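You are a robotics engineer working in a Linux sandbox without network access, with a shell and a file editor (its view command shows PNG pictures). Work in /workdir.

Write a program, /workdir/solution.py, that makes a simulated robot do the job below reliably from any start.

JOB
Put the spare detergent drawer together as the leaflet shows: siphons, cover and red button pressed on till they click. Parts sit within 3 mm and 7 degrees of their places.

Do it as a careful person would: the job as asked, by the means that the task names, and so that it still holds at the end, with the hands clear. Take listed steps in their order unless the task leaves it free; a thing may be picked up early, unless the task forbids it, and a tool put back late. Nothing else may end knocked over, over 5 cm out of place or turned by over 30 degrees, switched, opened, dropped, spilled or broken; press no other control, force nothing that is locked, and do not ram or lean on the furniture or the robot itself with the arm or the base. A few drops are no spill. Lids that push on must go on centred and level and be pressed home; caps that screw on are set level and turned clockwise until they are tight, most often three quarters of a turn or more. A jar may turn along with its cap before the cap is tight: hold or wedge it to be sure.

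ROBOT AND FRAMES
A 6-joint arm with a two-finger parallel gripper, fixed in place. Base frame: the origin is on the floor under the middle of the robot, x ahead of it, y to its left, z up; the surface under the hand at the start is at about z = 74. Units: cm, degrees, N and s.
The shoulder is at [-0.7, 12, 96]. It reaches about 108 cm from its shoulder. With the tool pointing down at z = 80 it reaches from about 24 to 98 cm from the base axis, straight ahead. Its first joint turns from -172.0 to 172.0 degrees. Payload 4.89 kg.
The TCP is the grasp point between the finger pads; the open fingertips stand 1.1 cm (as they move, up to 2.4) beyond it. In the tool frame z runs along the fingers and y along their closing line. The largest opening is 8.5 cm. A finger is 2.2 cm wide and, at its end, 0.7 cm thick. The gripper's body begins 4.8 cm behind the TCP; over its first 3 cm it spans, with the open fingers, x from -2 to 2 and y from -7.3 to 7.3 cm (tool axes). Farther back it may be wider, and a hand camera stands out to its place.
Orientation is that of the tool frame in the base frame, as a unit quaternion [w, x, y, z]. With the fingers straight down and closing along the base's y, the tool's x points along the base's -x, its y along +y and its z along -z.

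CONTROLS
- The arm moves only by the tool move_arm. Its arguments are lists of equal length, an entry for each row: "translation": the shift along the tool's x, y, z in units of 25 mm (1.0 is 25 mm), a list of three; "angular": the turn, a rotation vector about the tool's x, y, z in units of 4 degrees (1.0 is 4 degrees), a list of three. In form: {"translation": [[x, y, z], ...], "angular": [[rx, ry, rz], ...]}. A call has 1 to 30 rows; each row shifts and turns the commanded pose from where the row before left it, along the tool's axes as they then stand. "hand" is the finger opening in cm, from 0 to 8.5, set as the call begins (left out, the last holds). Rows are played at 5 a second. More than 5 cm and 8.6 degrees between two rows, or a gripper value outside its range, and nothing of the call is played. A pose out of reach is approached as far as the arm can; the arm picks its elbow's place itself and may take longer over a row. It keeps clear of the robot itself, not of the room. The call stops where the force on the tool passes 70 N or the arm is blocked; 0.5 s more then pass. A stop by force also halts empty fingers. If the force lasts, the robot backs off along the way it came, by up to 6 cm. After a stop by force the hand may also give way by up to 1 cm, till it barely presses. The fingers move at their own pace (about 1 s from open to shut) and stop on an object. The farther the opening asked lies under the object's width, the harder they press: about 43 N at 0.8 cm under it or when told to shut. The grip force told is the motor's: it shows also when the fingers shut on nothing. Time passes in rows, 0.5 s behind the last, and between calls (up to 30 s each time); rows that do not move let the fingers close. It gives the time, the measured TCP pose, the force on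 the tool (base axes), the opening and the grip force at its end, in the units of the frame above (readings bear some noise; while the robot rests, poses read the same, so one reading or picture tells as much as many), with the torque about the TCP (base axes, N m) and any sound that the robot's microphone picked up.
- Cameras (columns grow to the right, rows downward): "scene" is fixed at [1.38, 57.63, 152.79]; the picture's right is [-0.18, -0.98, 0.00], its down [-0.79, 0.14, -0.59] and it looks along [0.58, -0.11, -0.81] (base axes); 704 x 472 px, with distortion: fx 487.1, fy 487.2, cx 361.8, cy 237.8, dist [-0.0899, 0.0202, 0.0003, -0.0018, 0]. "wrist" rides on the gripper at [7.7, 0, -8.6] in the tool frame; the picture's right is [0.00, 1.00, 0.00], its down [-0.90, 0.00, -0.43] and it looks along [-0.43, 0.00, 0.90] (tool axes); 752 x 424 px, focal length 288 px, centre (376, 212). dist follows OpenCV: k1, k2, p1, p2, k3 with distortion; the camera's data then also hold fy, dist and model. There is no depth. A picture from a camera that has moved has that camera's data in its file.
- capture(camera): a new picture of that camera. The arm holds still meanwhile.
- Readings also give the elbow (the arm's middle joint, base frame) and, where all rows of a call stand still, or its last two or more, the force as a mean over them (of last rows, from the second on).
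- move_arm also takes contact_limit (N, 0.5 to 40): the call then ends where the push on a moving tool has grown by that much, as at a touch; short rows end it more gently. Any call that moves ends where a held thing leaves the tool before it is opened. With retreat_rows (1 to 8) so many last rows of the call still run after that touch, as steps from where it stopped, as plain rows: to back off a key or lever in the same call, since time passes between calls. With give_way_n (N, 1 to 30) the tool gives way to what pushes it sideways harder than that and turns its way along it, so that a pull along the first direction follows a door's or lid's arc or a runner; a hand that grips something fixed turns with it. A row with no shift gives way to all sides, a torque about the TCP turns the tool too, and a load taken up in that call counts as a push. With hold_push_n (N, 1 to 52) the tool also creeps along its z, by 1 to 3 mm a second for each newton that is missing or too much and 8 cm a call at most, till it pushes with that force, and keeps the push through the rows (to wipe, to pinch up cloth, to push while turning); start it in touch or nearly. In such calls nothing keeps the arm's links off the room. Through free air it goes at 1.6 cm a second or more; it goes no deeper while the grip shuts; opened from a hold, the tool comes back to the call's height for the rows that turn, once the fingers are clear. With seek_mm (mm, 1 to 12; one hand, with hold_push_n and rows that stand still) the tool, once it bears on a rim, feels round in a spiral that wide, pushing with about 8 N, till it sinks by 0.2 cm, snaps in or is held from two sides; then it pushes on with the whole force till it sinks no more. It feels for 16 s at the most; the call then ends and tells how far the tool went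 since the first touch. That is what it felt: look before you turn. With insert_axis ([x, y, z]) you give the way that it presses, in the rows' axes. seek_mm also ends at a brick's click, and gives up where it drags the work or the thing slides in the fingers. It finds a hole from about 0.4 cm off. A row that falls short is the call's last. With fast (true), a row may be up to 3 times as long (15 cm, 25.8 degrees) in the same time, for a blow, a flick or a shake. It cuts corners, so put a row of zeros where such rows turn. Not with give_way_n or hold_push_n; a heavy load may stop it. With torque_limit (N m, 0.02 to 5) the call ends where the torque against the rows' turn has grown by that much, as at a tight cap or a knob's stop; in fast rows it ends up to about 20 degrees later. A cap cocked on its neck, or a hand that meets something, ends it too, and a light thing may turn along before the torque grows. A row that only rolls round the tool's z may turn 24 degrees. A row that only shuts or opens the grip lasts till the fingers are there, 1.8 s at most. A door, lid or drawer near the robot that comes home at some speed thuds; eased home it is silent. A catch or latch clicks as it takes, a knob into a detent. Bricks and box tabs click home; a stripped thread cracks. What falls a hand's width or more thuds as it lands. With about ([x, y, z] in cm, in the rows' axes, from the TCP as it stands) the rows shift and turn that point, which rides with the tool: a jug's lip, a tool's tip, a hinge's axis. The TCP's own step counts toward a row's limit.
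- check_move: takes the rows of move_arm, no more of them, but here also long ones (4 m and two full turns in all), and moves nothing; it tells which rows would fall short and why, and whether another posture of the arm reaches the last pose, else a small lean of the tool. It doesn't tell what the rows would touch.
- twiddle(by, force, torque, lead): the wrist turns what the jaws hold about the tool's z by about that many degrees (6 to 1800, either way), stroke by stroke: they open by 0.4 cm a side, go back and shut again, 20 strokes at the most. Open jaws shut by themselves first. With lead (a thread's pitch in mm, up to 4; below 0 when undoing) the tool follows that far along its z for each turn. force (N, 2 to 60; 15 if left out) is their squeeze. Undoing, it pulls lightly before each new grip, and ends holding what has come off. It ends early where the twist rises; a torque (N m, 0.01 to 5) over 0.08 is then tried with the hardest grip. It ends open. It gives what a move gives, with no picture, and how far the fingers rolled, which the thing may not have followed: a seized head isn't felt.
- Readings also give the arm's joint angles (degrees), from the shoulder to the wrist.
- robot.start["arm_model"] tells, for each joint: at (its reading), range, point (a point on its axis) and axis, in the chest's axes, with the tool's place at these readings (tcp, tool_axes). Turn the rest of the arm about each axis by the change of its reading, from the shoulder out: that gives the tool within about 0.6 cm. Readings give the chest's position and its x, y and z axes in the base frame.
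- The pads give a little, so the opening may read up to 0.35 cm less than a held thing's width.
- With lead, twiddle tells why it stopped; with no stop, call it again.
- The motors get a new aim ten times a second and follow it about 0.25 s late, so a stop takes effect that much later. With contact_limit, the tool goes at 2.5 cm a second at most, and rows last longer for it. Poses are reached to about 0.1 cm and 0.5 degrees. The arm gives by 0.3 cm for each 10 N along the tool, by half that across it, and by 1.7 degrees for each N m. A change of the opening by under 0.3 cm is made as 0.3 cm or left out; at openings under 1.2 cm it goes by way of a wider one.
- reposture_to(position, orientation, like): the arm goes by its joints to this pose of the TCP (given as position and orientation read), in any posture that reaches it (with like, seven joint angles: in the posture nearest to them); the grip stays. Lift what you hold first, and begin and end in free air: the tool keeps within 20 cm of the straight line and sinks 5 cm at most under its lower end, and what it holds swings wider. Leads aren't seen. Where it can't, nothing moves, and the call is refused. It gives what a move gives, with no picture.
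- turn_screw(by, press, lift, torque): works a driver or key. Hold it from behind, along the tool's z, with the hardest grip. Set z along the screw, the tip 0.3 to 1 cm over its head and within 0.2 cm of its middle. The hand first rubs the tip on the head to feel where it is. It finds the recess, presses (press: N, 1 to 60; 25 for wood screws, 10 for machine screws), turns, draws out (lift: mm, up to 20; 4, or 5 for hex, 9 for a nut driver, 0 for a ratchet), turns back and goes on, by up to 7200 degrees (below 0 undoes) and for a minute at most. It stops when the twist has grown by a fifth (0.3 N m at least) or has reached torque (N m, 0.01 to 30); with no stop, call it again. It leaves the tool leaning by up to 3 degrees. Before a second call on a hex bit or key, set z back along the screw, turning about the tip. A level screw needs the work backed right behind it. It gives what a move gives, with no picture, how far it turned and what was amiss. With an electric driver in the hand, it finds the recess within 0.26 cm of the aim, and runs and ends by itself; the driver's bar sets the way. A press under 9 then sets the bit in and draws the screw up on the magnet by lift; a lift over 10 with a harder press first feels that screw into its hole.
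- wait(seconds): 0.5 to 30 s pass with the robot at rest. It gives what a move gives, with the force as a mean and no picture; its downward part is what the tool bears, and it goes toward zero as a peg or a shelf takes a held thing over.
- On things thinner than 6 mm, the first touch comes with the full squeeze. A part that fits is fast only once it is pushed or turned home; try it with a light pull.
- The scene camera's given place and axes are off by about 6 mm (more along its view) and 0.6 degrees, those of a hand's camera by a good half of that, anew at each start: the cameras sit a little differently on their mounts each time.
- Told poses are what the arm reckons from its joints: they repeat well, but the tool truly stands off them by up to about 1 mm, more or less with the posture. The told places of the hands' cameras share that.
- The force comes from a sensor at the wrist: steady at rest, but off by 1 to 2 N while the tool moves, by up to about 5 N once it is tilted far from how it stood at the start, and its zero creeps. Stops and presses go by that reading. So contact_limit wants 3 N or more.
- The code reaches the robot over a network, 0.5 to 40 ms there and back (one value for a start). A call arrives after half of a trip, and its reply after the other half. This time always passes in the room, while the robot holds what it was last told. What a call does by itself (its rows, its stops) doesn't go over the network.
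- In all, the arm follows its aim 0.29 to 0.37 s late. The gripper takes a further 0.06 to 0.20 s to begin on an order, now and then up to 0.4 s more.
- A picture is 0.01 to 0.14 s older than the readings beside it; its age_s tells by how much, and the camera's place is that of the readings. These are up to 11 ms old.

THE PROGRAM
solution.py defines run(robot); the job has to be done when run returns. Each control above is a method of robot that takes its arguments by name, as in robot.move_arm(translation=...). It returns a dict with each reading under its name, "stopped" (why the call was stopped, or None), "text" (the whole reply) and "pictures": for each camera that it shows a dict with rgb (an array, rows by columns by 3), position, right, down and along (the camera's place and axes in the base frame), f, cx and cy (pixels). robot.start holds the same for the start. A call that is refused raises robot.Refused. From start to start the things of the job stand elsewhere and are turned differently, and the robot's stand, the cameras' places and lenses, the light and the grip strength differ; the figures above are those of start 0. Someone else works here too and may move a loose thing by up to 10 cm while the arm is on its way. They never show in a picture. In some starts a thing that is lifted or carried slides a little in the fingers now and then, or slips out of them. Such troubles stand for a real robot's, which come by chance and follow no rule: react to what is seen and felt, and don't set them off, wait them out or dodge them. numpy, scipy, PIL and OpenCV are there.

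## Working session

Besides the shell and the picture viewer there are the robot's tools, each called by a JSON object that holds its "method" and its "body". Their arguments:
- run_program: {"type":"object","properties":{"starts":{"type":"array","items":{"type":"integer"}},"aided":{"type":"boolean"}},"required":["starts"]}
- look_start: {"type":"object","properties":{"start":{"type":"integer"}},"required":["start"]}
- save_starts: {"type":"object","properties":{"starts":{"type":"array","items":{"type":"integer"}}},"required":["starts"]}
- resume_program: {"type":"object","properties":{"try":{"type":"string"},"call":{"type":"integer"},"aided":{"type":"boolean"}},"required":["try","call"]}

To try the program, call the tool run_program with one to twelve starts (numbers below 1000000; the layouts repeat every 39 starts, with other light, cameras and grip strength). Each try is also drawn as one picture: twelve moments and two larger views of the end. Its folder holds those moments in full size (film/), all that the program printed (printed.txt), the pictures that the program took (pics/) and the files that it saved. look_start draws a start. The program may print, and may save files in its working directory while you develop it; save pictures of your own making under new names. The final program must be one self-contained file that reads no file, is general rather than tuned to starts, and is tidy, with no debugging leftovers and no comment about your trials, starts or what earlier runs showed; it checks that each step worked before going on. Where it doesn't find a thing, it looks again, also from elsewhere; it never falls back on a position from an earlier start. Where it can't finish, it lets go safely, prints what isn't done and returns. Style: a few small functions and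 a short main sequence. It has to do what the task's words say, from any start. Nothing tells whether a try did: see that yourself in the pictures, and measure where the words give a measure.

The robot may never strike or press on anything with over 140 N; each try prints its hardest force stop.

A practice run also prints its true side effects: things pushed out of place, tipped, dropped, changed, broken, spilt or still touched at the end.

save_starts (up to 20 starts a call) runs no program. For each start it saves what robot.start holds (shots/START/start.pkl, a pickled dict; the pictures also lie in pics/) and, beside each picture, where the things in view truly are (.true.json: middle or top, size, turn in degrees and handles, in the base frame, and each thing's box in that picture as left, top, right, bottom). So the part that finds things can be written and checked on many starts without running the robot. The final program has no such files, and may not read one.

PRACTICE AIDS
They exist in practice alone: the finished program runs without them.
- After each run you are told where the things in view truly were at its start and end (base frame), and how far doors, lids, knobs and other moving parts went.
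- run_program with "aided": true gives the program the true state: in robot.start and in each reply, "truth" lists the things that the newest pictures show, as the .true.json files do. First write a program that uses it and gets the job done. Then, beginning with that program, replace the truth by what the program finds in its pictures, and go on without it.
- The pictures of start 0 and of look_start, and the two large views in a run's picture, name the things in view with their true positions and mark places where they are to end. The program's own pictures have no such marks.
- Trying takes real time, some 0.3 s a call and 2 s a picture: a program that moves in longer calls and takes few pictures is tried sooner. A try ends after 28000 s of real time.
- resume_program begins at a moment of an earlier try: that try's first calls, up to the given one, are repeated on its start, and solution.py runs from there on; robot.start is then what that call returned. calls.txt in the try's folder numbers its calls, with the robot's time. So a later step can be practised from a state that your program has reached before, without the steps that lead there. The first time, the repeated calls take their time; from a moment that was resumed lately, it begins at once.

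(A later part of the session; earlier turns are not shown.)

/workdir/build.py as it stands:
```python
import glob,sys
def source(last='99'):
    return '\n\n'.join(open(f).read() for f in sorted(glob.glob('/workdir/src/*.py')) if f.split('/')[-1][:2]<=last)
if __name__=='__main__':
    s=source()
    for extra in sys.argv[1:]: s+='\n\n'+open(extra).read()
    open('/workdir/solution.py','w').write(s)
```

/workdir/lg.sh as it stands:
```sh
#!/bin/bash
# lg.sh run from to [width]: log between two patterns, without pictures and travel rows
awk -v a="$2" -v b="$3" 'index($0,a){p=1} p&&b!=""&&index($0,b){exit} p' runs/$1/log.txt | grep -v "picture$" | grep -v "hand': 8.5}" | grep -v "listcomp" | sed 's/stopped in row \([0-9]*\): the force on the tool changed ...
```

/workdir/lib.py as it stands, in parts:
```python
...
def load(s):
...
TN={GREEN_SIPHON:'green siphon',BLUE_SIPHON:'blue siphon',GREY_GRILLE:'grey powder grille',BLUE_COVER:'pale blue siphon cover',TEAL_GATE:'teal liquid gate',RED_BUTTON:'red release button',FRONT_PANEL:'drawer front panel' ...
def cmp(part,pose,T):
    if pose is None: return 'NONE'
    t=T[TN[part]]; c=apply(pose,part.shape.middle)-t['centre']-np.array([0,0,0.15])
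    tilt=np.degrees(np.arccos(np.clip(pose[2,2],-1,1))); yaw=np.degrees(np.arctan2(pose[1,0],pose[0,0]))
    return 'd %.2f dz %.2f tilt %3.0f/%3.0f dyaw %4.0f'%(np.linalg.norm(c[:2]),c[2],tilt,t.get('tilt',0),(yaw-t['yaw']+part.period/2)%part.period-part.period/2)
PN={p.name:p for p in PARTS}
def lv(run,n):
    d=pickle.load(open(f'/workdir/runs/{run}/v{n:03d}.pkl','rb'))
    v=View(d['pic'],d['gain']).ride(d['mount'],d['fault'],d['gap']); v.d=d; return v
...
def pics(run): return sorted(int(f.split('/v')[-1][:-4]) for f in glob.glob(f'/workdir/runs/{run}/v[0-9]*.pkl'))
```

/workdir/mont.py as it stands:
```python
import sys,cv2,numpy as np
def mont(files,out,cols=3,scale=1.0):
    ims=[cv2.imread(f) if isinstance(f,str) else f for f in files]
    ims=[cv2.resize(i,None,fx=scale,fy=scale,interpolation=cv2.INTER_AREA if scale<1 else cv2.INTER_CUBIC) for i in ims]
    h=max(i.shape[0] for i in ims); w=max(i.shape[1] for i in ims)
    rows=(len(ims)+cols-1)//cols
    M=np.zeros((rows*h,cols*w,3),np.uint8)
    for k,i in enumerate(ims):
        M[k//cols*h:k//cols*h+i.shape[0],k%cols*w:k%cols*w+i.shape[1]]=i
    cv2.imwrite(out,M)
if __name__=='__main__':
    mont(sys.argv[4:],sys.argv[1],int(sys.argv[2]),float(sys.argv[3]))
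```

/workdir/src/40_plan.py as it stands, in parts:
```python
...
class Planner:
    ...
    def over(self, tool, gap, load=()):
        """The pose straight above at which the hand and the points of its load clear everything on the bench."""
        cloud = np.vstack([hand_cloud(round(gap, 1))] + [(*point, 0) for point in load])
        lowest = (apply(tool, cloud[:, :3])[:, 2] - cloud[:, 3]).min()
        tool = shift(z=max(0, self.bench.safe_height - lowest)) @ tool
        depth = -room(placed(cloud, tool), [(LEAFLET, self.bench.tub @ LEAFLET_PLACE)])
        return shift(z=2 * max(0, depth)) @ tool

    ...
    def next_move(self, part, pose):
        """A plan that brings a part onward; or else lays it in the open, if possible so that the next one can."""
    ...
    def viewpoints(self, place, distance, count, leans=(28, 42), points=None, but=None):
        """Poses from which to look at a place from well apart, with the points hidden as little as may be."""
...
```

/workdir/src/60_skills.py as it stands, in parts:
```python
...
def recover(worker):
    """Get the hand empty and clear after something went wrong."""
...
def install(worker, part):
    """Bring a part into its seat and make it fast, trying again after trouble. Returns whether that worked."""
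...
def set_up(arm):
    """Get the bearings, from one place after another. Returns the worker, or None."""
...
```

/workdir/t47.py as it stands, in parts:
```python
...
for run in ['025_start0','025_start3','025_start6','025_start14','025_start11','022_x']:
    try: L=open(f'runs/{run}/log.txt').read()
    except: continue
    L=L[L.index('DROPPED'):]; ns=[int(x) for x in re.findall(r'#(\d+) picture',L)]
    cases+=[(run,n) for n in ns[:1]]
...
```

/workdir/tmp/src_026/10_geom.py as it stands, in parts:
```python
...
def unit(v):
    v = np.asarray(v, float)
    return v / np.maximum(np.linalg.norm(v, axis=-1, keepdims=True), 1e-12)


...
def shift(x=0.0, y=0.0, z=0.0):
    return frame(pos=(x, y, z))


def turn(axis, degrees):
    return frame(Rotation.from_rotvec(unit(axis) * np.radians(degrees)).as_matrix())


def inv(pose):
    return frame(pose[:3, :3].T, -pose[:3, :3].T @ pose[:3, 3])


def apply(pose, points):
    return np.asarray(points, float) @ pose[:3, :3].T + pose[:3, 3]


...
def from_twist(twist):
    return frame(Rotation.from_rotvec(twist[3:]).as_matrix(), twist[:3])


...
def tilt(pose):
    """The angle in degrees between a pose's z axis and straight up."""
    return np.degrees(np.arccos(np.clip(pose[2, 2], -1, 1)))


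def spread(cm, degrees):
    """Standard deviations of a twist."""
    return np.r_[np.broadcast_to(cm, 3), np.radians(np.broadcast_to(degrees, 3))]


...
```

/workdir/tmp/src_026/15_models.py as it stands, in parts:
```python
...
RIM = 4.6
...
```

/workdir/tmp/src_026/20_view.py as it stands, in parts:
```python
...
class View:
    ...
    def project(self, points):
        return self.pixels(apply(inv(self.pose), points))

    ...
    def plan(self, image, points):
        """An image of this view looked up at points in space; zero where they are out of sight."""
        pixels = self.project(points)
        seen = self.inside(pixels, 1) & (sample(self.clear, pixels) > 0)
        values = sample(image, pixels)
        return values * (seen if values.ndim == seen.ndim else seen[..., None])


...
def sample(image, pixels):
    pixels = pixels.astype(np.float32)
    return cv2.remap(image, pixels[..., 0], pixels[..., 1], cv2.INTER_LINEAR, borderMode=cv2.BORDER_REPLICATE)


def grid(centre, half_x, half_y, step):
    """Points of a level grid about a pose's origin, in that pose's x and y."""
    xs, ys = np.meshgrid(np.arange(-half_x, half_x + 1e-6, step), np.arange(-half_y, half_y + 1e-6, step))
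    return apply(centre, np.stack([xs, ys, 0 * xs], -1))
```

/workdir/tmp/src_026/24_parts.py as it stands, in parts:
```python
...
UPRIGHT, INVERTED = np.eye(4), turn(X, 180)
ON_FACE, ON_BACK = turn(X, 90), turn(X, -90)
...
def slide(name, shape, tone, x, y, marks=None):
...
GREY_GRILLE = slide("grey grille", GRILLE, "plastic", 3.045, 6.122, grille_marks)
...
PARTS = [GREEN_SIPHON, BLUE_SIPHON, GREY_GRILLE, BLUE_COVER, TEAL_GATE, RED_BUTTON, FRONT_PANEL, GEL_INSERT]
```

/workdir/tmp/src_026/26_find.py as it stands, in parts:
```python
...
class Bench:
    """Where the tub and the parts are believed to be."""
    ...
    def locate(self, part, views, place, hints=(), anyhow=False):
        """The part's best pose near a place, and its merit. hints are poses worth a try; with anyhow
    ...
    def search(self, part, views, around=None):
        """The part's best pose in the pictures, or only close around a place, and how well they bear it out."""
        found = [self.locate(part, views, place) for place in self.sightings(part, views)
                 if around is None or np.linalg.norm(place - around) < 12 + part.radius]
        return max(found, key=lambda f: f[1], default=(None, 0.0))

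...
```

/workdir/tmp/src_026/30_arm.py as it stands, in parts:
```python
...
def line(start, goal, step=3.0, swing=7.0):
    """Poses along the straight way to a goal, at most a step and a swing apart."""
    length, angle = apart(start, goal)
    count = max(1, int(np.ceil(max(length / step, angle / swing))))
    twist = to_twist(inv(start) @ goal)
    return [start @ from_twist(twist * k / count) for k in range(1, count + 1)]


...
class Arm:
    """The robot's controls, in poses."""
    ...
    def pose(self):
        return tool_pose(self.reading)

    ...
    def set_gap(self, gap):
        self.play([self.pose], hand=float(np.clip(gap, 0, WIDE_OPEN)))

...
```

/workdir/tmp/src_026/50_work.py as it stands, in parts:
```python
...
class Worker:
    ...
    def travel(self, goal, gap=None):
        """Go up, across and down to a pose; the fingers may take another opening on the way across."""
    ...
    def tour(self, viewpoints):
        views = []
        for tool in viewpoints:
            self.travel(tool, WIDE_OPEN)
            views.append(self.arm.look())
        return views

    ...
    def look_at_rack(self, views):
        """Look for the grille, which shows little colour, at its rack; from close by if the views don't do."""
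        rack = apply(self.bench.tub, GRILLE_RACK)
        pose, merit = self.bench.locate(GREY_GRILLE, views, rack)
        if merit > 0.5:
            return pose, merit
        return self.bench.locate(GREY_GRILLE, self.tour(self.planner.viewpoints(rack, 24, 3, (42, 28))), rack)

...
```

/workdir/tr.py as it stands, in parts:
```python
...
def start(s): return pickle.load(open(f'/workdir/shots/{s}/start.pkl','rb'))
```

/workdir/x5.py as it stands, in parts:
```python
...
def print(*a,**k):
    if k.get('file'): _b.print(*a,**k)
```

View /workdir/tmp/a.png

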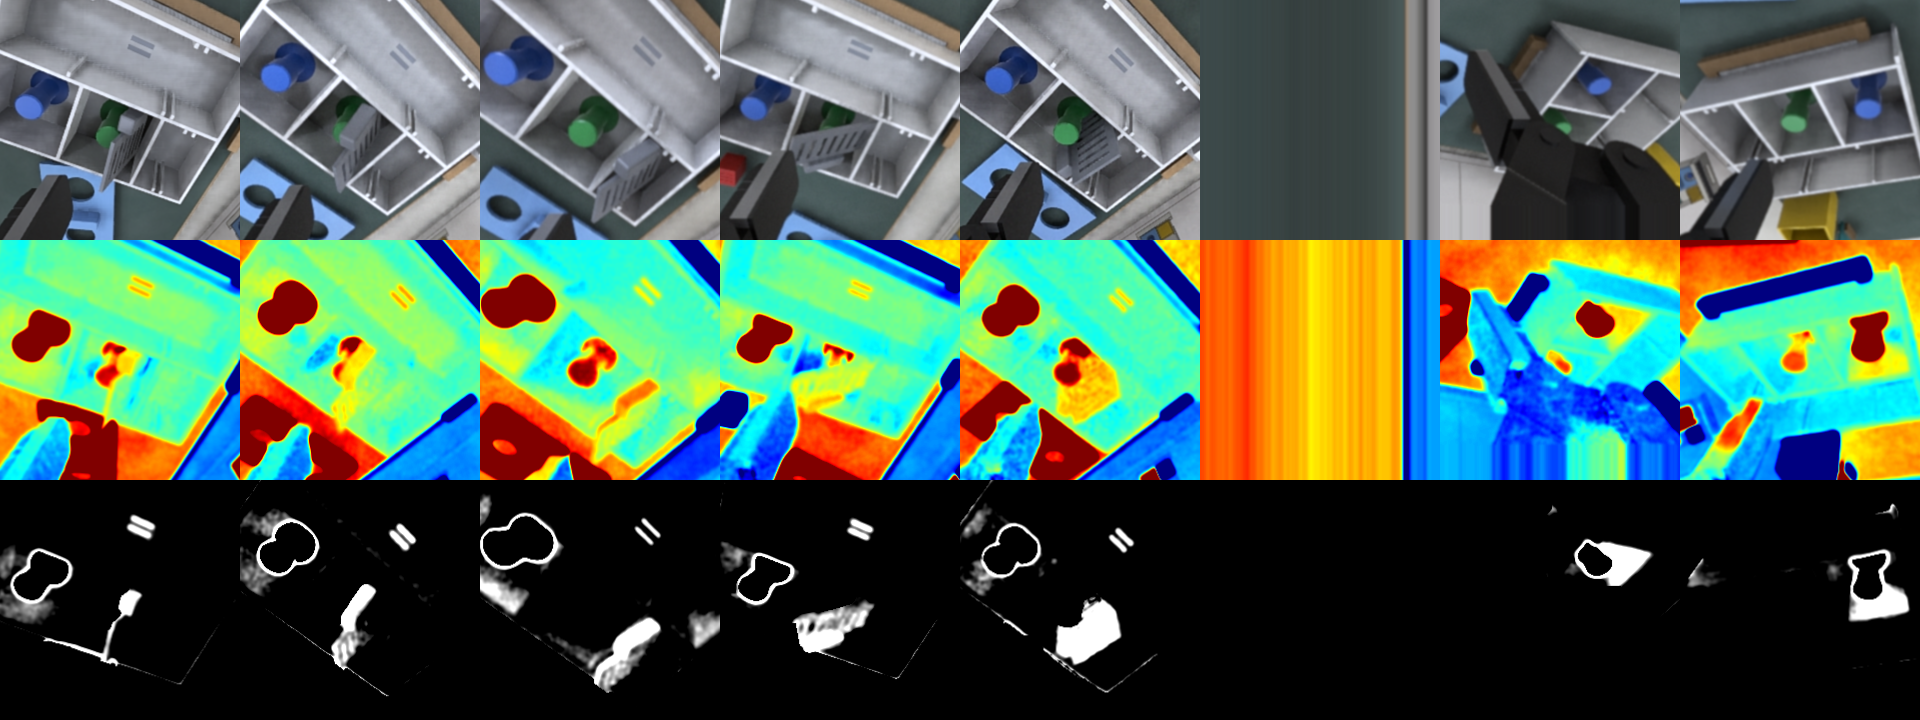

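```bash
cd /workdir && cat > t48.py <<'E'
import glob,re,collections,numpy as np
np.set_printoptions(precision=2,suppress=True)
R=collections.defaultdict(list)
for f in sorted(glob.glob('runs/01[6-9]*/log.txt')+glob.glob('runs/02*/log.txt')):
    L=open(f).read().split('\n')
    for i,l in enumerate(L):
        m=re.match(r'  fit\[(\S+)\] (.*?) share (\S+)',l)
        if not m: continue
        who=m[1]
        if who in('sense_load','<listcomp>'):
            if 'picture' not in L[i-1]: continue
            s=[float(re.search(r'share (\S+)',x)[1]) for x in L[i:i+3] if 'share' in x]
            R['hand',m[2]].append((max(zip(s,(0,.06,.22)),key=lambda t:t[0]-t[1])[0],f.split('/')[1]))
        else: R[who,m[2]].append((float(m[3]),f.split('/')[1]))
for k in sorted(R):
    v=sorted(R[k]); print(k,len(v),np.percentile([x[0] for x in v],[0,2,10,50]),[f'{a} {b}' for a,b in v[:4]] if k[0] in('hand',) else '')
E
python t48.py; ./lg.sh 027_start136 "PICK grey" "INSTALL siphon" 170 | head -30; grep -h TROUBLE runs/01[6-9]*/log.txt runs/02[017]*/log.txt | sed 's/row [0-9]*/row/' | cut -c1-90 | sort | uniq -c | sort -rn | head -20
```

```text
('aim', 'tub') 892 [0.51 0.67 0.73 0.86] 
('find_tub', 'tub') 196 [0.33 0.34 0.37 0.68] 
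('hand', 'blue siphon') 240 [0.12 0.22 0.31 0.66] ['0.12 018_start28', '0.16 018_start28', '0.19 018_start28', '0.2 018_start28']
('hand', 'front panel') 128 [0.44 0.52 0.66 0.81] ['0.44 020_start17', '0.5 018_start29', '0.51 021_start43', '0.53 020_start17']
('hand', 'green siphon') 244 [0.16 0.26 0.33 0.64] ['0.16 018_start28', '0.2 018_start28', '0.23 018_start28', '0.24 016_start7']
('hand', 'grey grille') 124 [0.21 0.27 0.34 0.55] ['0.21 027_start136', '0.24 018_start25', '0.26 018_start7', '0.28 016_start7']
('hand', 'red button') 141 [0.5  0.53 0.68 0.85] ['0.5 018_start29', '0.52 016_start7', '0.52 016_start7', '0.53 016_start7']
('hand', 'siphon cover') 107 [0.38 0.44 0.69 0.74] ['0.38 016_start7', '0.39 018_start7', '0.44 018_start33', '0.46 016_start13']
('hand', 'teal gate') 115 [0.55 0.59 0.71 0.81] ['0.55 020_start33', '0.59 020_start33', '0.59 020_start33', '0.6 018_start28']
('hand', 'yellow insert') 106 [0.61 0.62 0.7  0.83] ['0.61 018_start7', '0.62 018_start28', '0.62 018_start29', '0.65 018_start25']
('inspect', 'front panel') 12 [0.76 0.77 0.79 0.83] 
('inspect', 'grey grille') 14 [0.57 0.6  0.67 0.75] 
('inspect', 'red button') 6 [0.75 0.75 0.75 0.78] 
('inspect', 'siphon cover') 8 [0.78 0.78 0.79 0.83] 
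('inspect', 'teal gate') 18 [0.41 0.44 0.49 0.56] 
('inspect', 'tub') 272 [0.56 0.59 0.66 0.76] 
('inspect', 'yellow insert') 12 [0.68 0.7  0.77 0.84] 
('pick', 'blue siphon') 200 [0.36 0.37 0.49 0.73] 
('pick', 'front panel') 100 [0.41 0.46 0.69 0.85] 
('pick', 'green siphon') 209 [0.35 0.46 0.55 0.76] 
('pick', 'grey grille') 115 [0.3  0.43 0.54 0.69] 
('pick', 'red button') 119 [0.   0.12 0.66 0.84] 
('pick', 'siphon cover') 73 [0.03 0.31 0.74 0.85] 
('pick', 'teal gate') 72 [0.49 0.5  0.63 0.8 ] 
('pick', 'yellow insert') 71 [0.71 0.73 0.81 0.93] 
('seated', 'front panel') 102 [0.18 0.22 0.71 0.83] 
('seated', 'grey grille') 137 [0.11 0.16 0.2  0.68] 
('seated', 'red button') 45 [0.7  0.71 0.78 0.89] 
('seated', 'siphon cover') 46 [0.65 0.69 0.78 0.85] 
('seated', 'teal gate') 92 [0.44 0.46 0.52 0.73] 
('seated', 'yellow insert') 92 [0.7  0.72 0.77 0.9 ] 
PICK grey grille
   #148 t337 17r h2.6 -> [24.95 -7.4  11.08] tilt 0.3 F[-0. -1. -0.] gap 2.63/0  
  fit[pick] grey grille share 0.54 moved [ 0.03 -0.    0.  ] [0.7 0.  0.5] vs truth [-0.05 -0.01  0.07] tilt 2
   #150 t339 4r {} -> [24.95 -7.42 10.54] tilt 0.3 F[ 0. -1.  0.] gap 2.63/0  
   #151 t341 7r cl7 -> [24.96 -7.41  7.14] tilt 0.3 F[-0. -1.  0.] gap 2.63/0  
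   #152 t342 1r h0.19 -> [24.96 -7.41  7.13] tilt 0.3 F[-0. -1.  0.] gap 1.19/32  
   #153 t344 7r {} -> [24.94 -7.43 15.43] tilt 0.5 F[-0. -1. -0.] gap 1.19/31  
INSERT
   #154 t347 10r {} -> [ 2.97  6.09 15.31] tilt 0.1 F[ 0. -1. -0.] gap 1.19/32  
   #155 t348 3r cl8 -> [ 3.14  6.1  13.24] tilt 0.1 F[ 0. -1. -0.] gap 1.19/32  
  in hand [-0.01 -0.07  0.05] [ 0.2 -0.  -0.1] vs truth [-0.08 -0.06  0.07] tilt 1
  fit[aim] tub share 0.87 moved [-0.07 -0.06  0.04] [ 0.  0. -0.] 
   #157 t350 4r {} -> [ 2.88  6.11 12.62] tilt 0.1 F[-0. -1. -0.] gap 1.19/31  
  in hand [-0.02 -0.03  0.05] [ 0.2 -0.  -0. ] vs truth [-0.   -0.04  0.05] tilt 1
  fit[aim] tub share 0.85 moved [-0.06 -0.03  0.06] [0. 0. 0.] 
   #159 t351 2r cl8 -> [ 2.95  6.2  12.13] tilt 0.1 F[ 0. -1. -0.] gap 1.19/32  
   #160 t353 6r cl6 -> [ 2.93  6.2  11.25] tilt 0.1 F[ 0. -1.  0.] gap 1.19/32  
   #161 t357 14r cl8 -> [2.93 6.21 7.56] tilt 0.1 F[-1. -2.  6.] gap 1.19/32  
LET_GO
   #162 t358 1r h1.89 -> [2.93 6.21 7.56] tilt 0.1 F[ 0. -1. -0.] gap 1.87/0  
   #163 t360 5r {} -> [2.91 6.2  9.67] tilt 0.1 F[-0. -1. -1.] gap 1.87/0  
   #164 t361 2r {} -> [ 2.91  6.18 10.69] tilt 0.1 F[ 0. -1. -1.] gap 1.87/0  
  fit[inspect] tub share 0.81 moved [-0.06 -0.04  0.03] [-0.  0.  0.] 
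  fit[seated] grey grille share 0.56 moved [0.14 0.11 0.09] [ 0.7 -1.3  0. ] vs truth [-0.15 -0.08  0.02] tilt 0
  astray []
     91 TROUBLE INJECTED: the held thing left the tool
     53 TROUBLE the grey grille is not to be seen
     40 TROUBLE stopped in row: the held thing left the tool; the commanded pose is now the measur
     22 TROUBLE the fingers can't get at the green siphon
     15 TROUBLE the blue siphon is not to be seen
     14 TROUBLE the fingers met something over the green siphon
      9 TROUBLE the fingers can't get at the red button
      6 TROUBLE the fingers missed the red button
      5 TROUBLE a pose is out of reach
      3 TROUBLE the red button has moved
      3 TROUBLE the fingers met something over the blue siphon
      3 TROUBLE the blue siphon is not seen in the hand
      2 TROUBLE the siphon cover has moved
      2 TROUBLE the green siphon is not seen in the hand
      1 TROUBLE the grey grille has moved
      1 TROUBLE the fingers missed the grey grille
      1 TROUBLE the fingers met something over the front panel
      1 TROUBLE a move was refused (row steps farther than a row can; nothing moved)
```

```bash
cd /workdir && grep -B1 "TROUBLE the fingers met" runs/01[6-9]*/log.txt runs/02[017]*/log.txt | grep "contact_limit" | sed 's/runs\///; s/\/log.txt-//; s/stopped in row \([0-9]*\): the force on the tool changed.*/touch r\1/' | cut -c1-170
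```

```text
016_start10   #38 t106 7r {'contact_limit': 7} -> [ 23.78 -10.89   5.86] tilt 40.9 F[0. 1. 1.] gap 3.43/0 touch r3
016_start10   #49 t132 7r {'contact_limit': 7} -> [ 23.81 -10.96   5.84] tilt 40.6 F[ 1.  1. -0.] gap 3.40/0 touch r3
016_start10   #60 t159 8r {'contact_limit': 7} -> [ 23.83 -10.89   5.82] tilt 40.8 F[ 0.  1. -0.] gap 3.43/0 touch r3
016_start10   #71 t185 8r {'contact_limit': 7} -> [ 23.82 -10.91   5.81] tilt 40.8 F[0. 1. 0.] gap 3.43/0 touch r3
016_start10   #82 t212 7r {'contact_limit': 7} -> [ 23.82 -10.97   5.77] tilt 41.0 F[-0.  1.  1.] gap 3.37/0 touch r3
016_start10   #93 t238 7r {'contact_limit': 7} -> [ 23.77 -10.98   5.66] tilt 41.0 F[0. 1. 1.] gap 3.37/0 touch r3
016_start10   #104 t265 7r {'contact_limit': 7} -> [ 23.83 -11.05   5.69] tilt 41.0 F[1. 1. 1.] gap 3.37/0 touch r3
016_start10   #115 t292 7r {'contact_limit': 7} -> [ 23.9  -10.95   5.83] tilt 40.6 F[0. 1. 0.] gap 3.37/0 touch r3
016_start10   #126 t318 8r {'contact_limit': 7} -> [ 23.75 -10.97   5.68] tilt 40.7 F[0. 1. 0.] gap 3.43/0 touch r4
016_start10   #137 t345 7r {'contact_limit': 7} -> [ 23.84 -10.94   5.79] tilt 40.7 F[0. 1. 0.] gap 3.40/0 touch r3
016_start10   #148 t372 7r {'contact_limit': 7} -> [ 23.87 -10.91   5.88] tilt 40.7 F[1. 1. 0.] gap 3.40/0 touch r3
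016_start10   #159 t398 7r {'contact_limit': 7} -> [ 23.83 -10.89   5.82] tilt 41.0 F[1. 1. 0.] gap 3.40/0 touch r3
019_start35   #89 t220 7r {'contact_limit': 7} -> [-20.69  -5.32   3.82] tilt 41.1 F[-2. -1.  1.] gap 3.43/0 touch r7
019_start35   #99 t248 8r {'contact_limit': 7} -> [-20.69  -5.28   3.75] tilt 40.7 F[-3. -1.  1.] gap 3.43/0 touch r8
019_start35   #109 t275 8r {'contact_limit': 7} -> [-20.67  -5.3    3.68] tilt 40.3 F[-3. -1.  4.] gap 3.43/0 touch r8
020_start17   #922 t1935 7r {'contact_limit': 7} -> [ 18.86 -32.19   4.84] tilt 42.7 F[ 0. -2.  1.] gap 2.52/0 touch r7
021_start54   #37 t105 8r {'contact_limit': 7} -> [ 19.56 -16.76   2.09] tilt 40.3 F[-3. -1.  1.] gap 2.68/0 touch r8
027_start132   #37 t109 8r {'contact_limit': 7} -> [ 19.66 -16.38   2.1 ] tilt 39.7 F[ 0.  2. -0.] gap 3.37/0 touch r8
```

```bash
cd /workdir && cat > t49.py <<'E'
from lib import *
import re
# cases: grille lost over the tub; views that show it before anything touches it
cases={}
for run in sorted(d.split('/')[-1] for d in glob.glob('runs/02[345]*')):
    try: L=open(f'runs/{run}/log.txt').read(); L=L[L.index('DROPPED'):]
    except Exception: continue
    L=L.split('\nPICK')[0]; ns=[int(x) for x in re.findall(r'#(\d+) picture',L)]
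    if not ns: continue
    V=[lv(run,n) for n in ns[:40]]; t=V[-1].d['truth'][TN[GREY_GRILLE]]; c=apply(inv(V[0].d['tub']),t['centre'])
    good=[(n,v) for n,v in zip(ns,V) if np.linalg.norm(v.pose[:3,3]-t['centre'])<31 and v.plan(v.clear,np.array(t['centre'])[None,None])[0,0]>0]
    pick=[]
    for n,v in good:
        d=unit(v.pose[:3,3]-t['centre'])
        if all(np.linalg.norm(d-e)>0.35 for _,e in pick) and len(pick)<4: pick.append((n,d))
    print(run,len(ns),[n for n,_ in pick],c.round(1),t['tilt'])
    if abs(c[0])<8 and abs(c[1])<9.5 and len(pick)>1: cases[run]=([n for n,_ in pick],t)
pickle.dump(cases,open('tmp/cases.pkl','wb'))
E
python t49.py
```

```text
023_start0 6 [43, 45, 47, 49] [10.6  2.7  1.2] 93
023_start1 6 [50, 52, 57] [12.6 -5.3  2.3] 102
023_start11 6 [45] [25.6 -2.3  0.4] 84
023_start14 6 [50, 52, 54, 56] [3.  1.6 3. ] 92
023_start16 6 [] [22.7  4.8  1.2] 86
023_start2 6 [43, 45, 50] [11.9 -2.5  1.4] 83
023_start3 6 [47, 49] [14.8  2.1  2.5] 64
023_start4 6 [45] [22.7 -4.5  1.5] 87
023_start5 6 [45] [23.7  3.8  1.6] 103
023_start7 6 [45] [26.8 -0.6  0.4] 84
023_start8 6 [43, 45, 50] [13.4 -0.8  0.4] 84
023_start9 6 [43, 45, 47, 50] [10.2  4.9  1.3] 86
024_start0 6 [43, 45, 47, 49] [3.2 0.1 3.1] 96
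024_start1 6 [55, 57, 59, 61] [2.9 5.6 5. ] 85
024_start11 6 [43, 45, 47, 50] [3.2 6.8 4.6] 66
024_start2 6 [43, 45, 47, 50] [3.2 6.3 4.9] 64
024_start3 6 [49, 51, 53, 55] [3.1 5.7 4.8] 60
024_start4 6 [43, 45, 47, 50] [2.9 0.2 3. ] 94
024_start5 6 [43, 45, 47, 49] [3.1 0.8 3.6] 114
024_start7 6 [50, 52, 54, 56] [-3.6 -2.2  2.8] 111
024_start8 6 [43, 45, 47, 50] [3.  2.7 3.4] 90
024_start9 6 [43, 45, 47, 50] [3.  3.  4.9] 131
025_start0 196 [126, 128, 192] [3.4 2.2 3.5] 90
025_start1 93 [163, 165, 179] [2.8 2.3 4.6] 59
025_start11 2 [163, 165] [3.2 2.8 3.5] 90
025_start14 169 [144, 146, 148, 152] [3.3 1.  5.1] 112
025_start2 5 [143, 145, 149] [16.3 -1.   1.4] 83
025_start3 193 [163, 165, 167, 169] [2.8 2.1 4.5] 61
025_start6 168 [165, 167, 175, 205] [3.1 5.2 4.6] 69
025_start7 2 [139, 141] [3.3 4.1 5.3] 70
025_start8 53 [166, 168, 214] [2.8 6.2 4.7] 58
025_start9 2 [140, 142] [3.3 4.1 5.2] 69
```

```bash
cd /workdir && cat > t50.py <<'E'
from lib import *
ims=[]
for run,ns in (('025_start9',(140,142)),('025_start7',(139,141))):
    V=[lv(run,n) for n in ns]; d=V[-1].d; b=Bench(d['tub']); b.poses={PN[k]:x for k,x in d['poses'].items()}
    t=d['truth'][TN[GREY_GRILLE]]; print(t)
    pose,m=b.locate(GREY_GRILLE,V,np.array(t['centre']),anyhow=True); print(m,cmp(GREY_GRILLE,pose,d['truth']))
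    for v in V[1:]:
        side=np.sign(apply(inv(pose),v.pose[:3,3])[1])
        pts=grid(pose@shift(0,0.15*side,3)@ON_FACE,4,3.5,0.0125)
        im=np.clip(v.plan(v.rgb,pts)[::-1,:,::-1]*400,0,255).astype(np.uint8).copy()
        for x in range(-4,5): cv2.line(im,(320+80*x,0),(320+80*x,15),(0,0,255))
        for z in range(0,7): cv2.line(im,(0,int(280-80*(z-3))),(15,int(280-80*(z-3))),(0,0,255))
        ims.append(im)
        p=v.plan(v.rgb.mean(2),grid(pose@shift(0,0.15*side,2.3)@ON_FACE,3.3,1,0.05)).mean(0); g=np.gradient(p)
        print([round(-3.3+0.05*k,2) for k in range(1,len(g)-1) if abs(g[k])>=max(abs(g[k-1]),abs(g[k+1])) and abs(g[k])>0.006])
mont(ims,'tmp/a.png',2,1)
E
python t50.py
```

```text
{'name': 'grey powder grille', 'centre': [68.1, 50.5, 80.4], 'size': [6.4, 1.2, 5.9], 'yaw': 6.0, 'tilt': 69, 'foot_top_z': [77.0, 83.9]}
0.6799248629167205 d 0.17 dz -0.08 tilt  70/ 69 dyaw    0
[-3.2, -2.55, -2.25, -1.75, -1.45, -0.95, -0.65, -0.15, 0.15, 0.65, 0.95, 1.45, 1.75, 2.25, 2.55]
{'name': 'grey powder grille', 'centre': [75.1, 50.5, 80.4], 'size': [6.4, 1.2, 5.9], 'yaw': 7.0, 'tilt': 70, 'foot_top_z': [77.0, 83.8]}
0.6928195116990431 d 0.11 dz -0.06 tilt  70/ 70 dyaw   -0
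[-3.2, -2.55, -2.25, -1.7, -1.45, -0.9, -0.65, -0.15, 0.15, 0.7, 0.95, 1.5, 1.75, 2.3, 2.55, 3.2]
```

View /workdir/tmp/a.png

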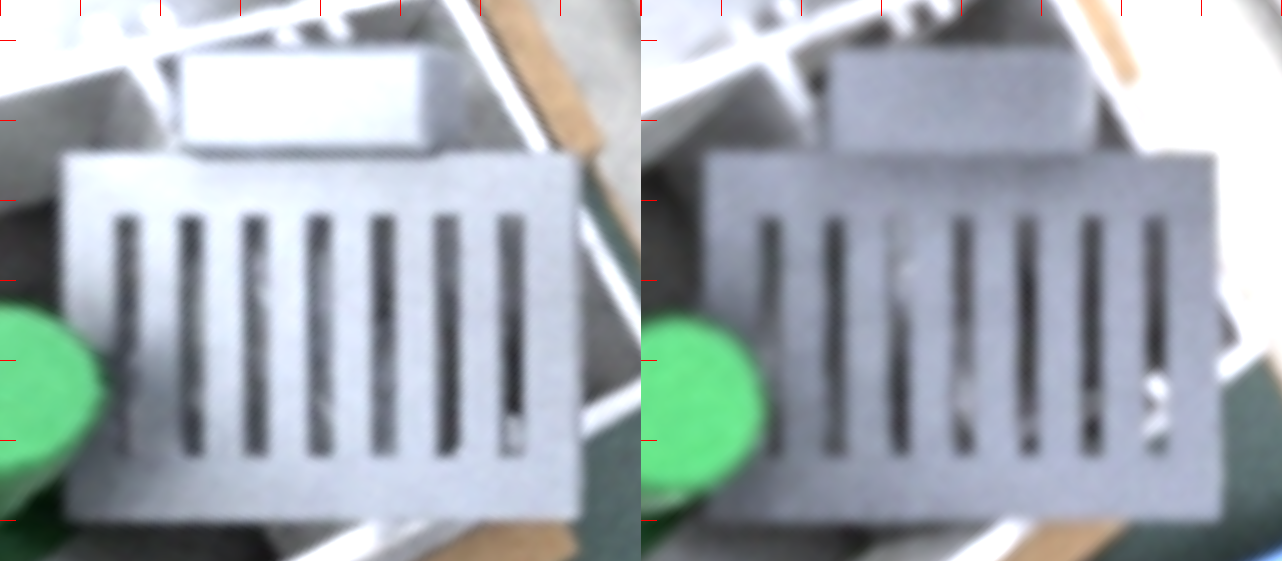

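```bash
cd /workdir && cat > t51.py <<'E'
from lib import *
import time,re
PTS=np.array([(x,0,z) for z in (-1.1,0,1.1) for x in np.arange(-2.8,2.9,0.4)],np.float32)
def stripes(tw,views,shades):
    rots=Rotation.from_rotvec(tw[:,3:]).as_matrix().astype(np.float32); score=0
    for view,shade in zip(views,shades):
        side=np.sign(((view.pose[:3,3]-tw[:,:3])*rots[:,:,1]).sum(1,keepdims=True))
        pts=(tw[:,:3]+0.13*side*rots[:,:,1])[:,None]+PTS@rots.transpose(0,2,1)
        s=sample(shade,view.project(pts)).reshape(len(tw),3,-1)
        dip=np.minimum(s[...,:-1:2],s[...,2::2])-s[...,1::2]
        score=score+np.clip(dip/0.08,0,1).mean((1,2))
    return score/len(views)
def hunt(views,tub,n=25):
    rng=np.random.default_rng(0)
    shades=[np.log(v.rgb.mean(2)+0.02)*v.clear for v in views]
    def best(tw,k): return tw[np.argsort(-stripes(tw,views,shades))[:k]]
    pool=np.vstack([best(np.c_[apply(tub,rng.uniform((-5,-6,2),(6,8,5.5),(30000,3))),Rotation.random(30000,rng).as_rotvec()],20) for _ in range(n)])
    for size in (1,1,1,.7,.7,.5,.5,.3,.3,.2,.1):
        tr=pool[:,None]+size*spread(0.3,8)*rng.standard_normal((len(pool),50,6))*(np.arange(50)>0)[:,None]
        sc=stripes(tr.reshape(-1,6),views,shades).reshape(len(pool),50)
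        pool=best(tr[np.arange(len(pool)),sc.argmax(1)],int(0.7*len(pool)))
    return pool,stripes(pool,views,shades)
if __name__=='__main__':
    cases=pickle.load(open('tmp/cases.pkl','rb')); out={}
    cases['027_start136']=([12,14,16,9],None); cases['021_start43']=(pics('021_start43')[-3:],None)
    for run,(ns,t) in list(cases.items())[int(sys.argv[1])::2]:
        if t is None: ns=pics(run)[2:6]
        V=[lv(run,n) for n in ns]; tub=lv(run,pics(run)[-1]).d['tub']; t0=time.time()
        for v in V: v.pose=v.told@lv(run,pics(run)[-1]).d['fault']
        pool,sc=hunt(V,tub); p=from_twist(pool[0])
        e=[(round(np.linalg.norm(apply(p@f,(0,0,0.65))-t['centre']),2),round(tilt(p@f))) for f in (UPRIGHT,INVERTED)] if t else None
        print(run,len(V),sc[[0,3,-1]],e and min(e),t and t['tilt'],f'{time.time()-t0:.0f}s',flush=True); out[run]=(pool,sc)
    pickle.dump(out,open(f'tmp/t51_{sys.argv[1]}.pkl','wb'))
E
export OMP_NUM_THREADS=1 OPENBLAS_NUM_THREADS=1; python t51.py 0 > tmp/s1.txt 2>&1 & python t51.py 1 > tmp/s2.txt 2>&1; wait; sort tmp/s1.txt tmp/s2.txt | sed 's/np.float64//g'
```

```text
021_start43 4 [0.438 0.425 0.418] None None 8s
023_start14 4 [0.457 0.421 0.4  ] ((5.26), 36) 92 9s
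024_start0 4 [0.852 0.83  0.81 ] ((0.09), 94) 96 8s
024_start1 4 [1. 1. 1.] ((0.4), 85) 85 8s
024_start11 4 [0.898 0.888 0.881] ((0.32), 61) 66 8s
024_start2 4 [0.859 0.85  0.842] ((0.25), 59) 64 8s
024_start3 4 [0.551 0.539 0.526] ((1.21), 51) 60 8s
024_start4 4 [0.75  0.723 0.71 ] ((0.22), 94) 94 8s
024_start5 4 [0.956 0.951 0.947] ((0.14), 116) 114 8s
024_start7 4 [0.893 0.882 0.881] ((0.9), 109) 111 8s
024_start8 4 [0.869 0.831 0.698] ((0.14), 87) 90 8s
024_start9 4 [1. 1. 1.] ((0.15), 131) 131 8s
025_start0 3 [0.574 0.539 0.522] ((4.31), 29) 90 6s
025_start1 3 [0.466 0.436 0.418] ((4.6), 32) 59 6s
025_start11 2 [0.925 0.854 0.779] ((0.27), 99) 90 4s
025_start14 4 [0.748 0.673 0.596] ((0.24), 116) 112 8s
025_start3 4 [0.446 0.442 0.427] ((5.43), 165) 61 8s
025_start6 4 [0.394 0.371 0.361] ((2.43), 38) 69 8s
025_start7 2 [0.952 0.952 0.929] ((0.55), 79) 70 4s
025_start8 3 [0.49  0.458 0.447] ((2.58), 20) 58 6s
025_start9 2 [1. 1. 1.] ((0.24), 56) 69 4s
027_start136 4 [0.386 0.37  0.362] None None 8s
```

```bash
cd /workdir && python - <<'E'
s=open('t51.py').read()
a=s.index("        dip=np.minimum"); b=s.index("def hunt")
s=s[:a]+'''        bars,slots=s[...,::2],s[...,1::2]
        dip=np.minimum(bars[...,1:],bars[...,:-1])-slots
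        like=np.clip(dip/(np.abs(np.diff(bars))+0.025),-1,1).mean((1,2))
        facing=np.abs((unit(view.pose[:3,3]-tw[:,:3])*rots[:,:,1]).sum(1))
        score=score+np.maximum(like+0.2,0)**2*np.clip(4*facing-0.8,0,1)
    return score/len(views)
'''+s[b:]
open('t51.py','w').write(s)
E
export OMP_NUM_THREADS=1 OPENBLAS_NUM_THREADS=1; python t51.py 0 > tmp/s1.txt 2>&1 & python t51.py 1 > tmp/s2.txt 2>&1; wait; sort tmp/s1.txt tmp/s2.txt | sed 's/np.float64//g'
cat > t52.py <<'E'
from lib import *
cases=pickle.load(open('tmp/cases.pkl','rb')); ims=[]
for run in sys.argv[1:]:
    ns,t=cases[run]
    for n in (ns+ns)[:4]:
        v=lv(run,n); c=v.project(np.array(t['centre'])); im=cv2.getRectSubPix(np.clip(v.rgb[...,::-1]*380,0,255).astype(np.uint8),(120,120),tuple(map(float,c))); im=cv2.resize(im,None,fx=2,fy=2,interpolation=cv2.INTER_CUBIC)
        cv2.putText(im,run,(2,14),0,0.5,(0,255,255)); ims.append(im)
mont(ims,'tmp/a.png',8,1)
E
python t52.py 023_start14 025_start0 025_start1 025_start3 025_start6 025_start8
```

```text
021_start43 4 [0.107 0.104 0.093] None None 8s
023_start14 4 [0.42  0.347 0.264] ((0.33), 87) 92 8s
024_start0 4 [0.837 0.813 0.793] ((0.08), 92) 96 9s
024_start1 4 [1.44 1.44 1.44] ((0.11), 83) 85 8s
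024_start11 4 [0.886 0.87  0.845] ((0.33), 67) 66 8s
024_start2 4 [0.722 0.599 0.575] ((0.15), 65) 64 8s
024_start3 4 [0.375 0.349 0.245] ((1.49), 57) 60 8s
024_start4 4 [0.621 0.612 0.605] ((0.27), 95) 94 8s
024_start5 4 [1.086 1.074 1.068] ((0.15), 110) 114 8s
024_start7 4 [1.005 0.99  0.973] ((0.2), 113) 111 8s
024_start8 4 [0.89  0.834 0.653] ((0.15), 95) 90 8s
024_start9 4 [1.268 1.256 1.25 ] ((0.18), 124) 131 8s
025_start0 3 [0.273 0.26  0.244] ((3.88), 90) 90 7s
025_start1 3 [0.173 0.157 0.15 ] ((1.52), 82) 59 6s
025_start11 2 [1.037 0.701 0.578] ((0.33), 87) 90 4s
025_start14 4 [0.849 0.61  0.38 ] ((0.2), 106) 112 8s
025_start3 4 [0.141 0.139 0.131] ((6.09), 133) 61 8s
025_start6 4 [0.188 0.144 0.113] ((2.73), 73) 69 8s
025_start7 2 [1.239 1.203 1.179] ((0.6), 82) 70 5s
025_start8 3 [0.143 0.113 0.099] ((3.22), 5) 58 6s
025_start9 2 [1.44 1.44 1.44] ((0.22), 65) 69 5s
027_start136 4 [0.107 0.099 0.085] None None 8s
```

View /workdir/tmp/a.png

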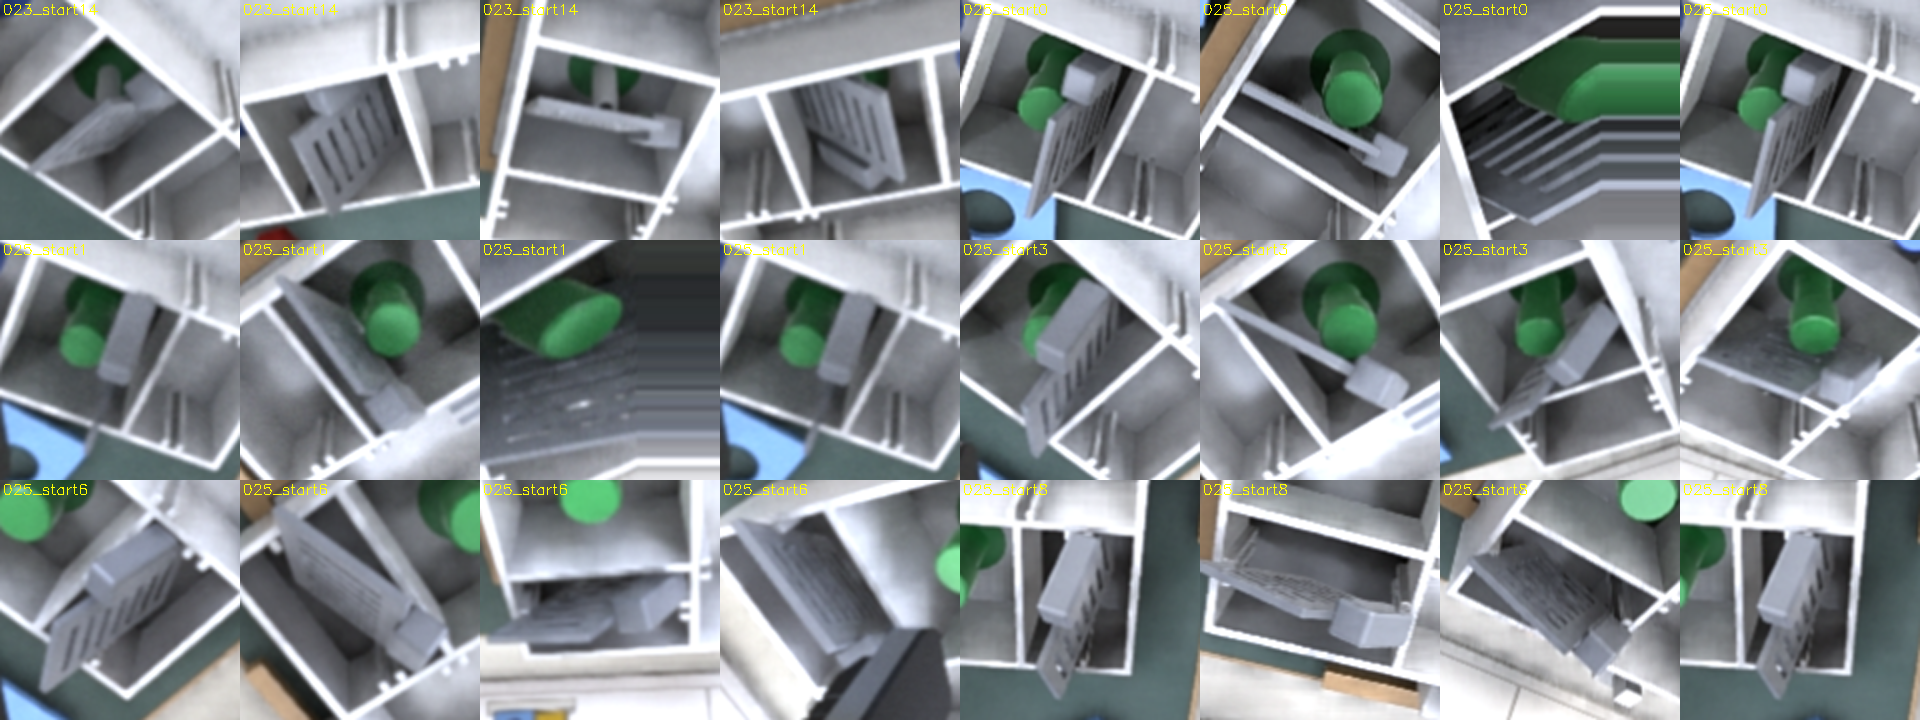

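```bash
cd /workdir && cat > x6.py <<'E'
import builtins as _b
def _run(robot):
    rng=np.random.default_rng(int(np.asarray(robot.start['pictures']['wrist']['rgb']).sum()))
    w=set_up(Arm(robot)); arm=w.arm
    for part in PARTS[:2]: install(w,part)
    part=GREY_GRILLE
    w.bench.poses[part]=w.look_at_rack([])[0]; plan=w.planner.next_move(part,w.bench.poses[part])
    goal=shift(*(w.bench.tub[:3,:3]@(rng.uniform(-1.5,2.5),rng.uniform(-4,1),0)))@(plan.target@plan.grasp@turn(Z,rng.uniform(-15,15))@turn(X,rng.uniform(-6,6)))
    try:
        pick(w,part,plan); w.travel(w.over(goal)); arm.slide(w.bench.tub[:3,:3]@(-4,2,0),hand=2.0); arm.set_gap(0.2)
    except Trouble: pass
    L('DROPPED'); recover(w); w.bench.poses.pop(part,None)
    w.tour(w.planner.viewpoints(apply(w.bench.tub,(2,2,RIM)),21,7,(50,40,30)))
def print(*a,**k):
    if k.get('file'): _b.print(*a,**k)
E
python build.py dev.py x6.py
```

```text
(no output)
```

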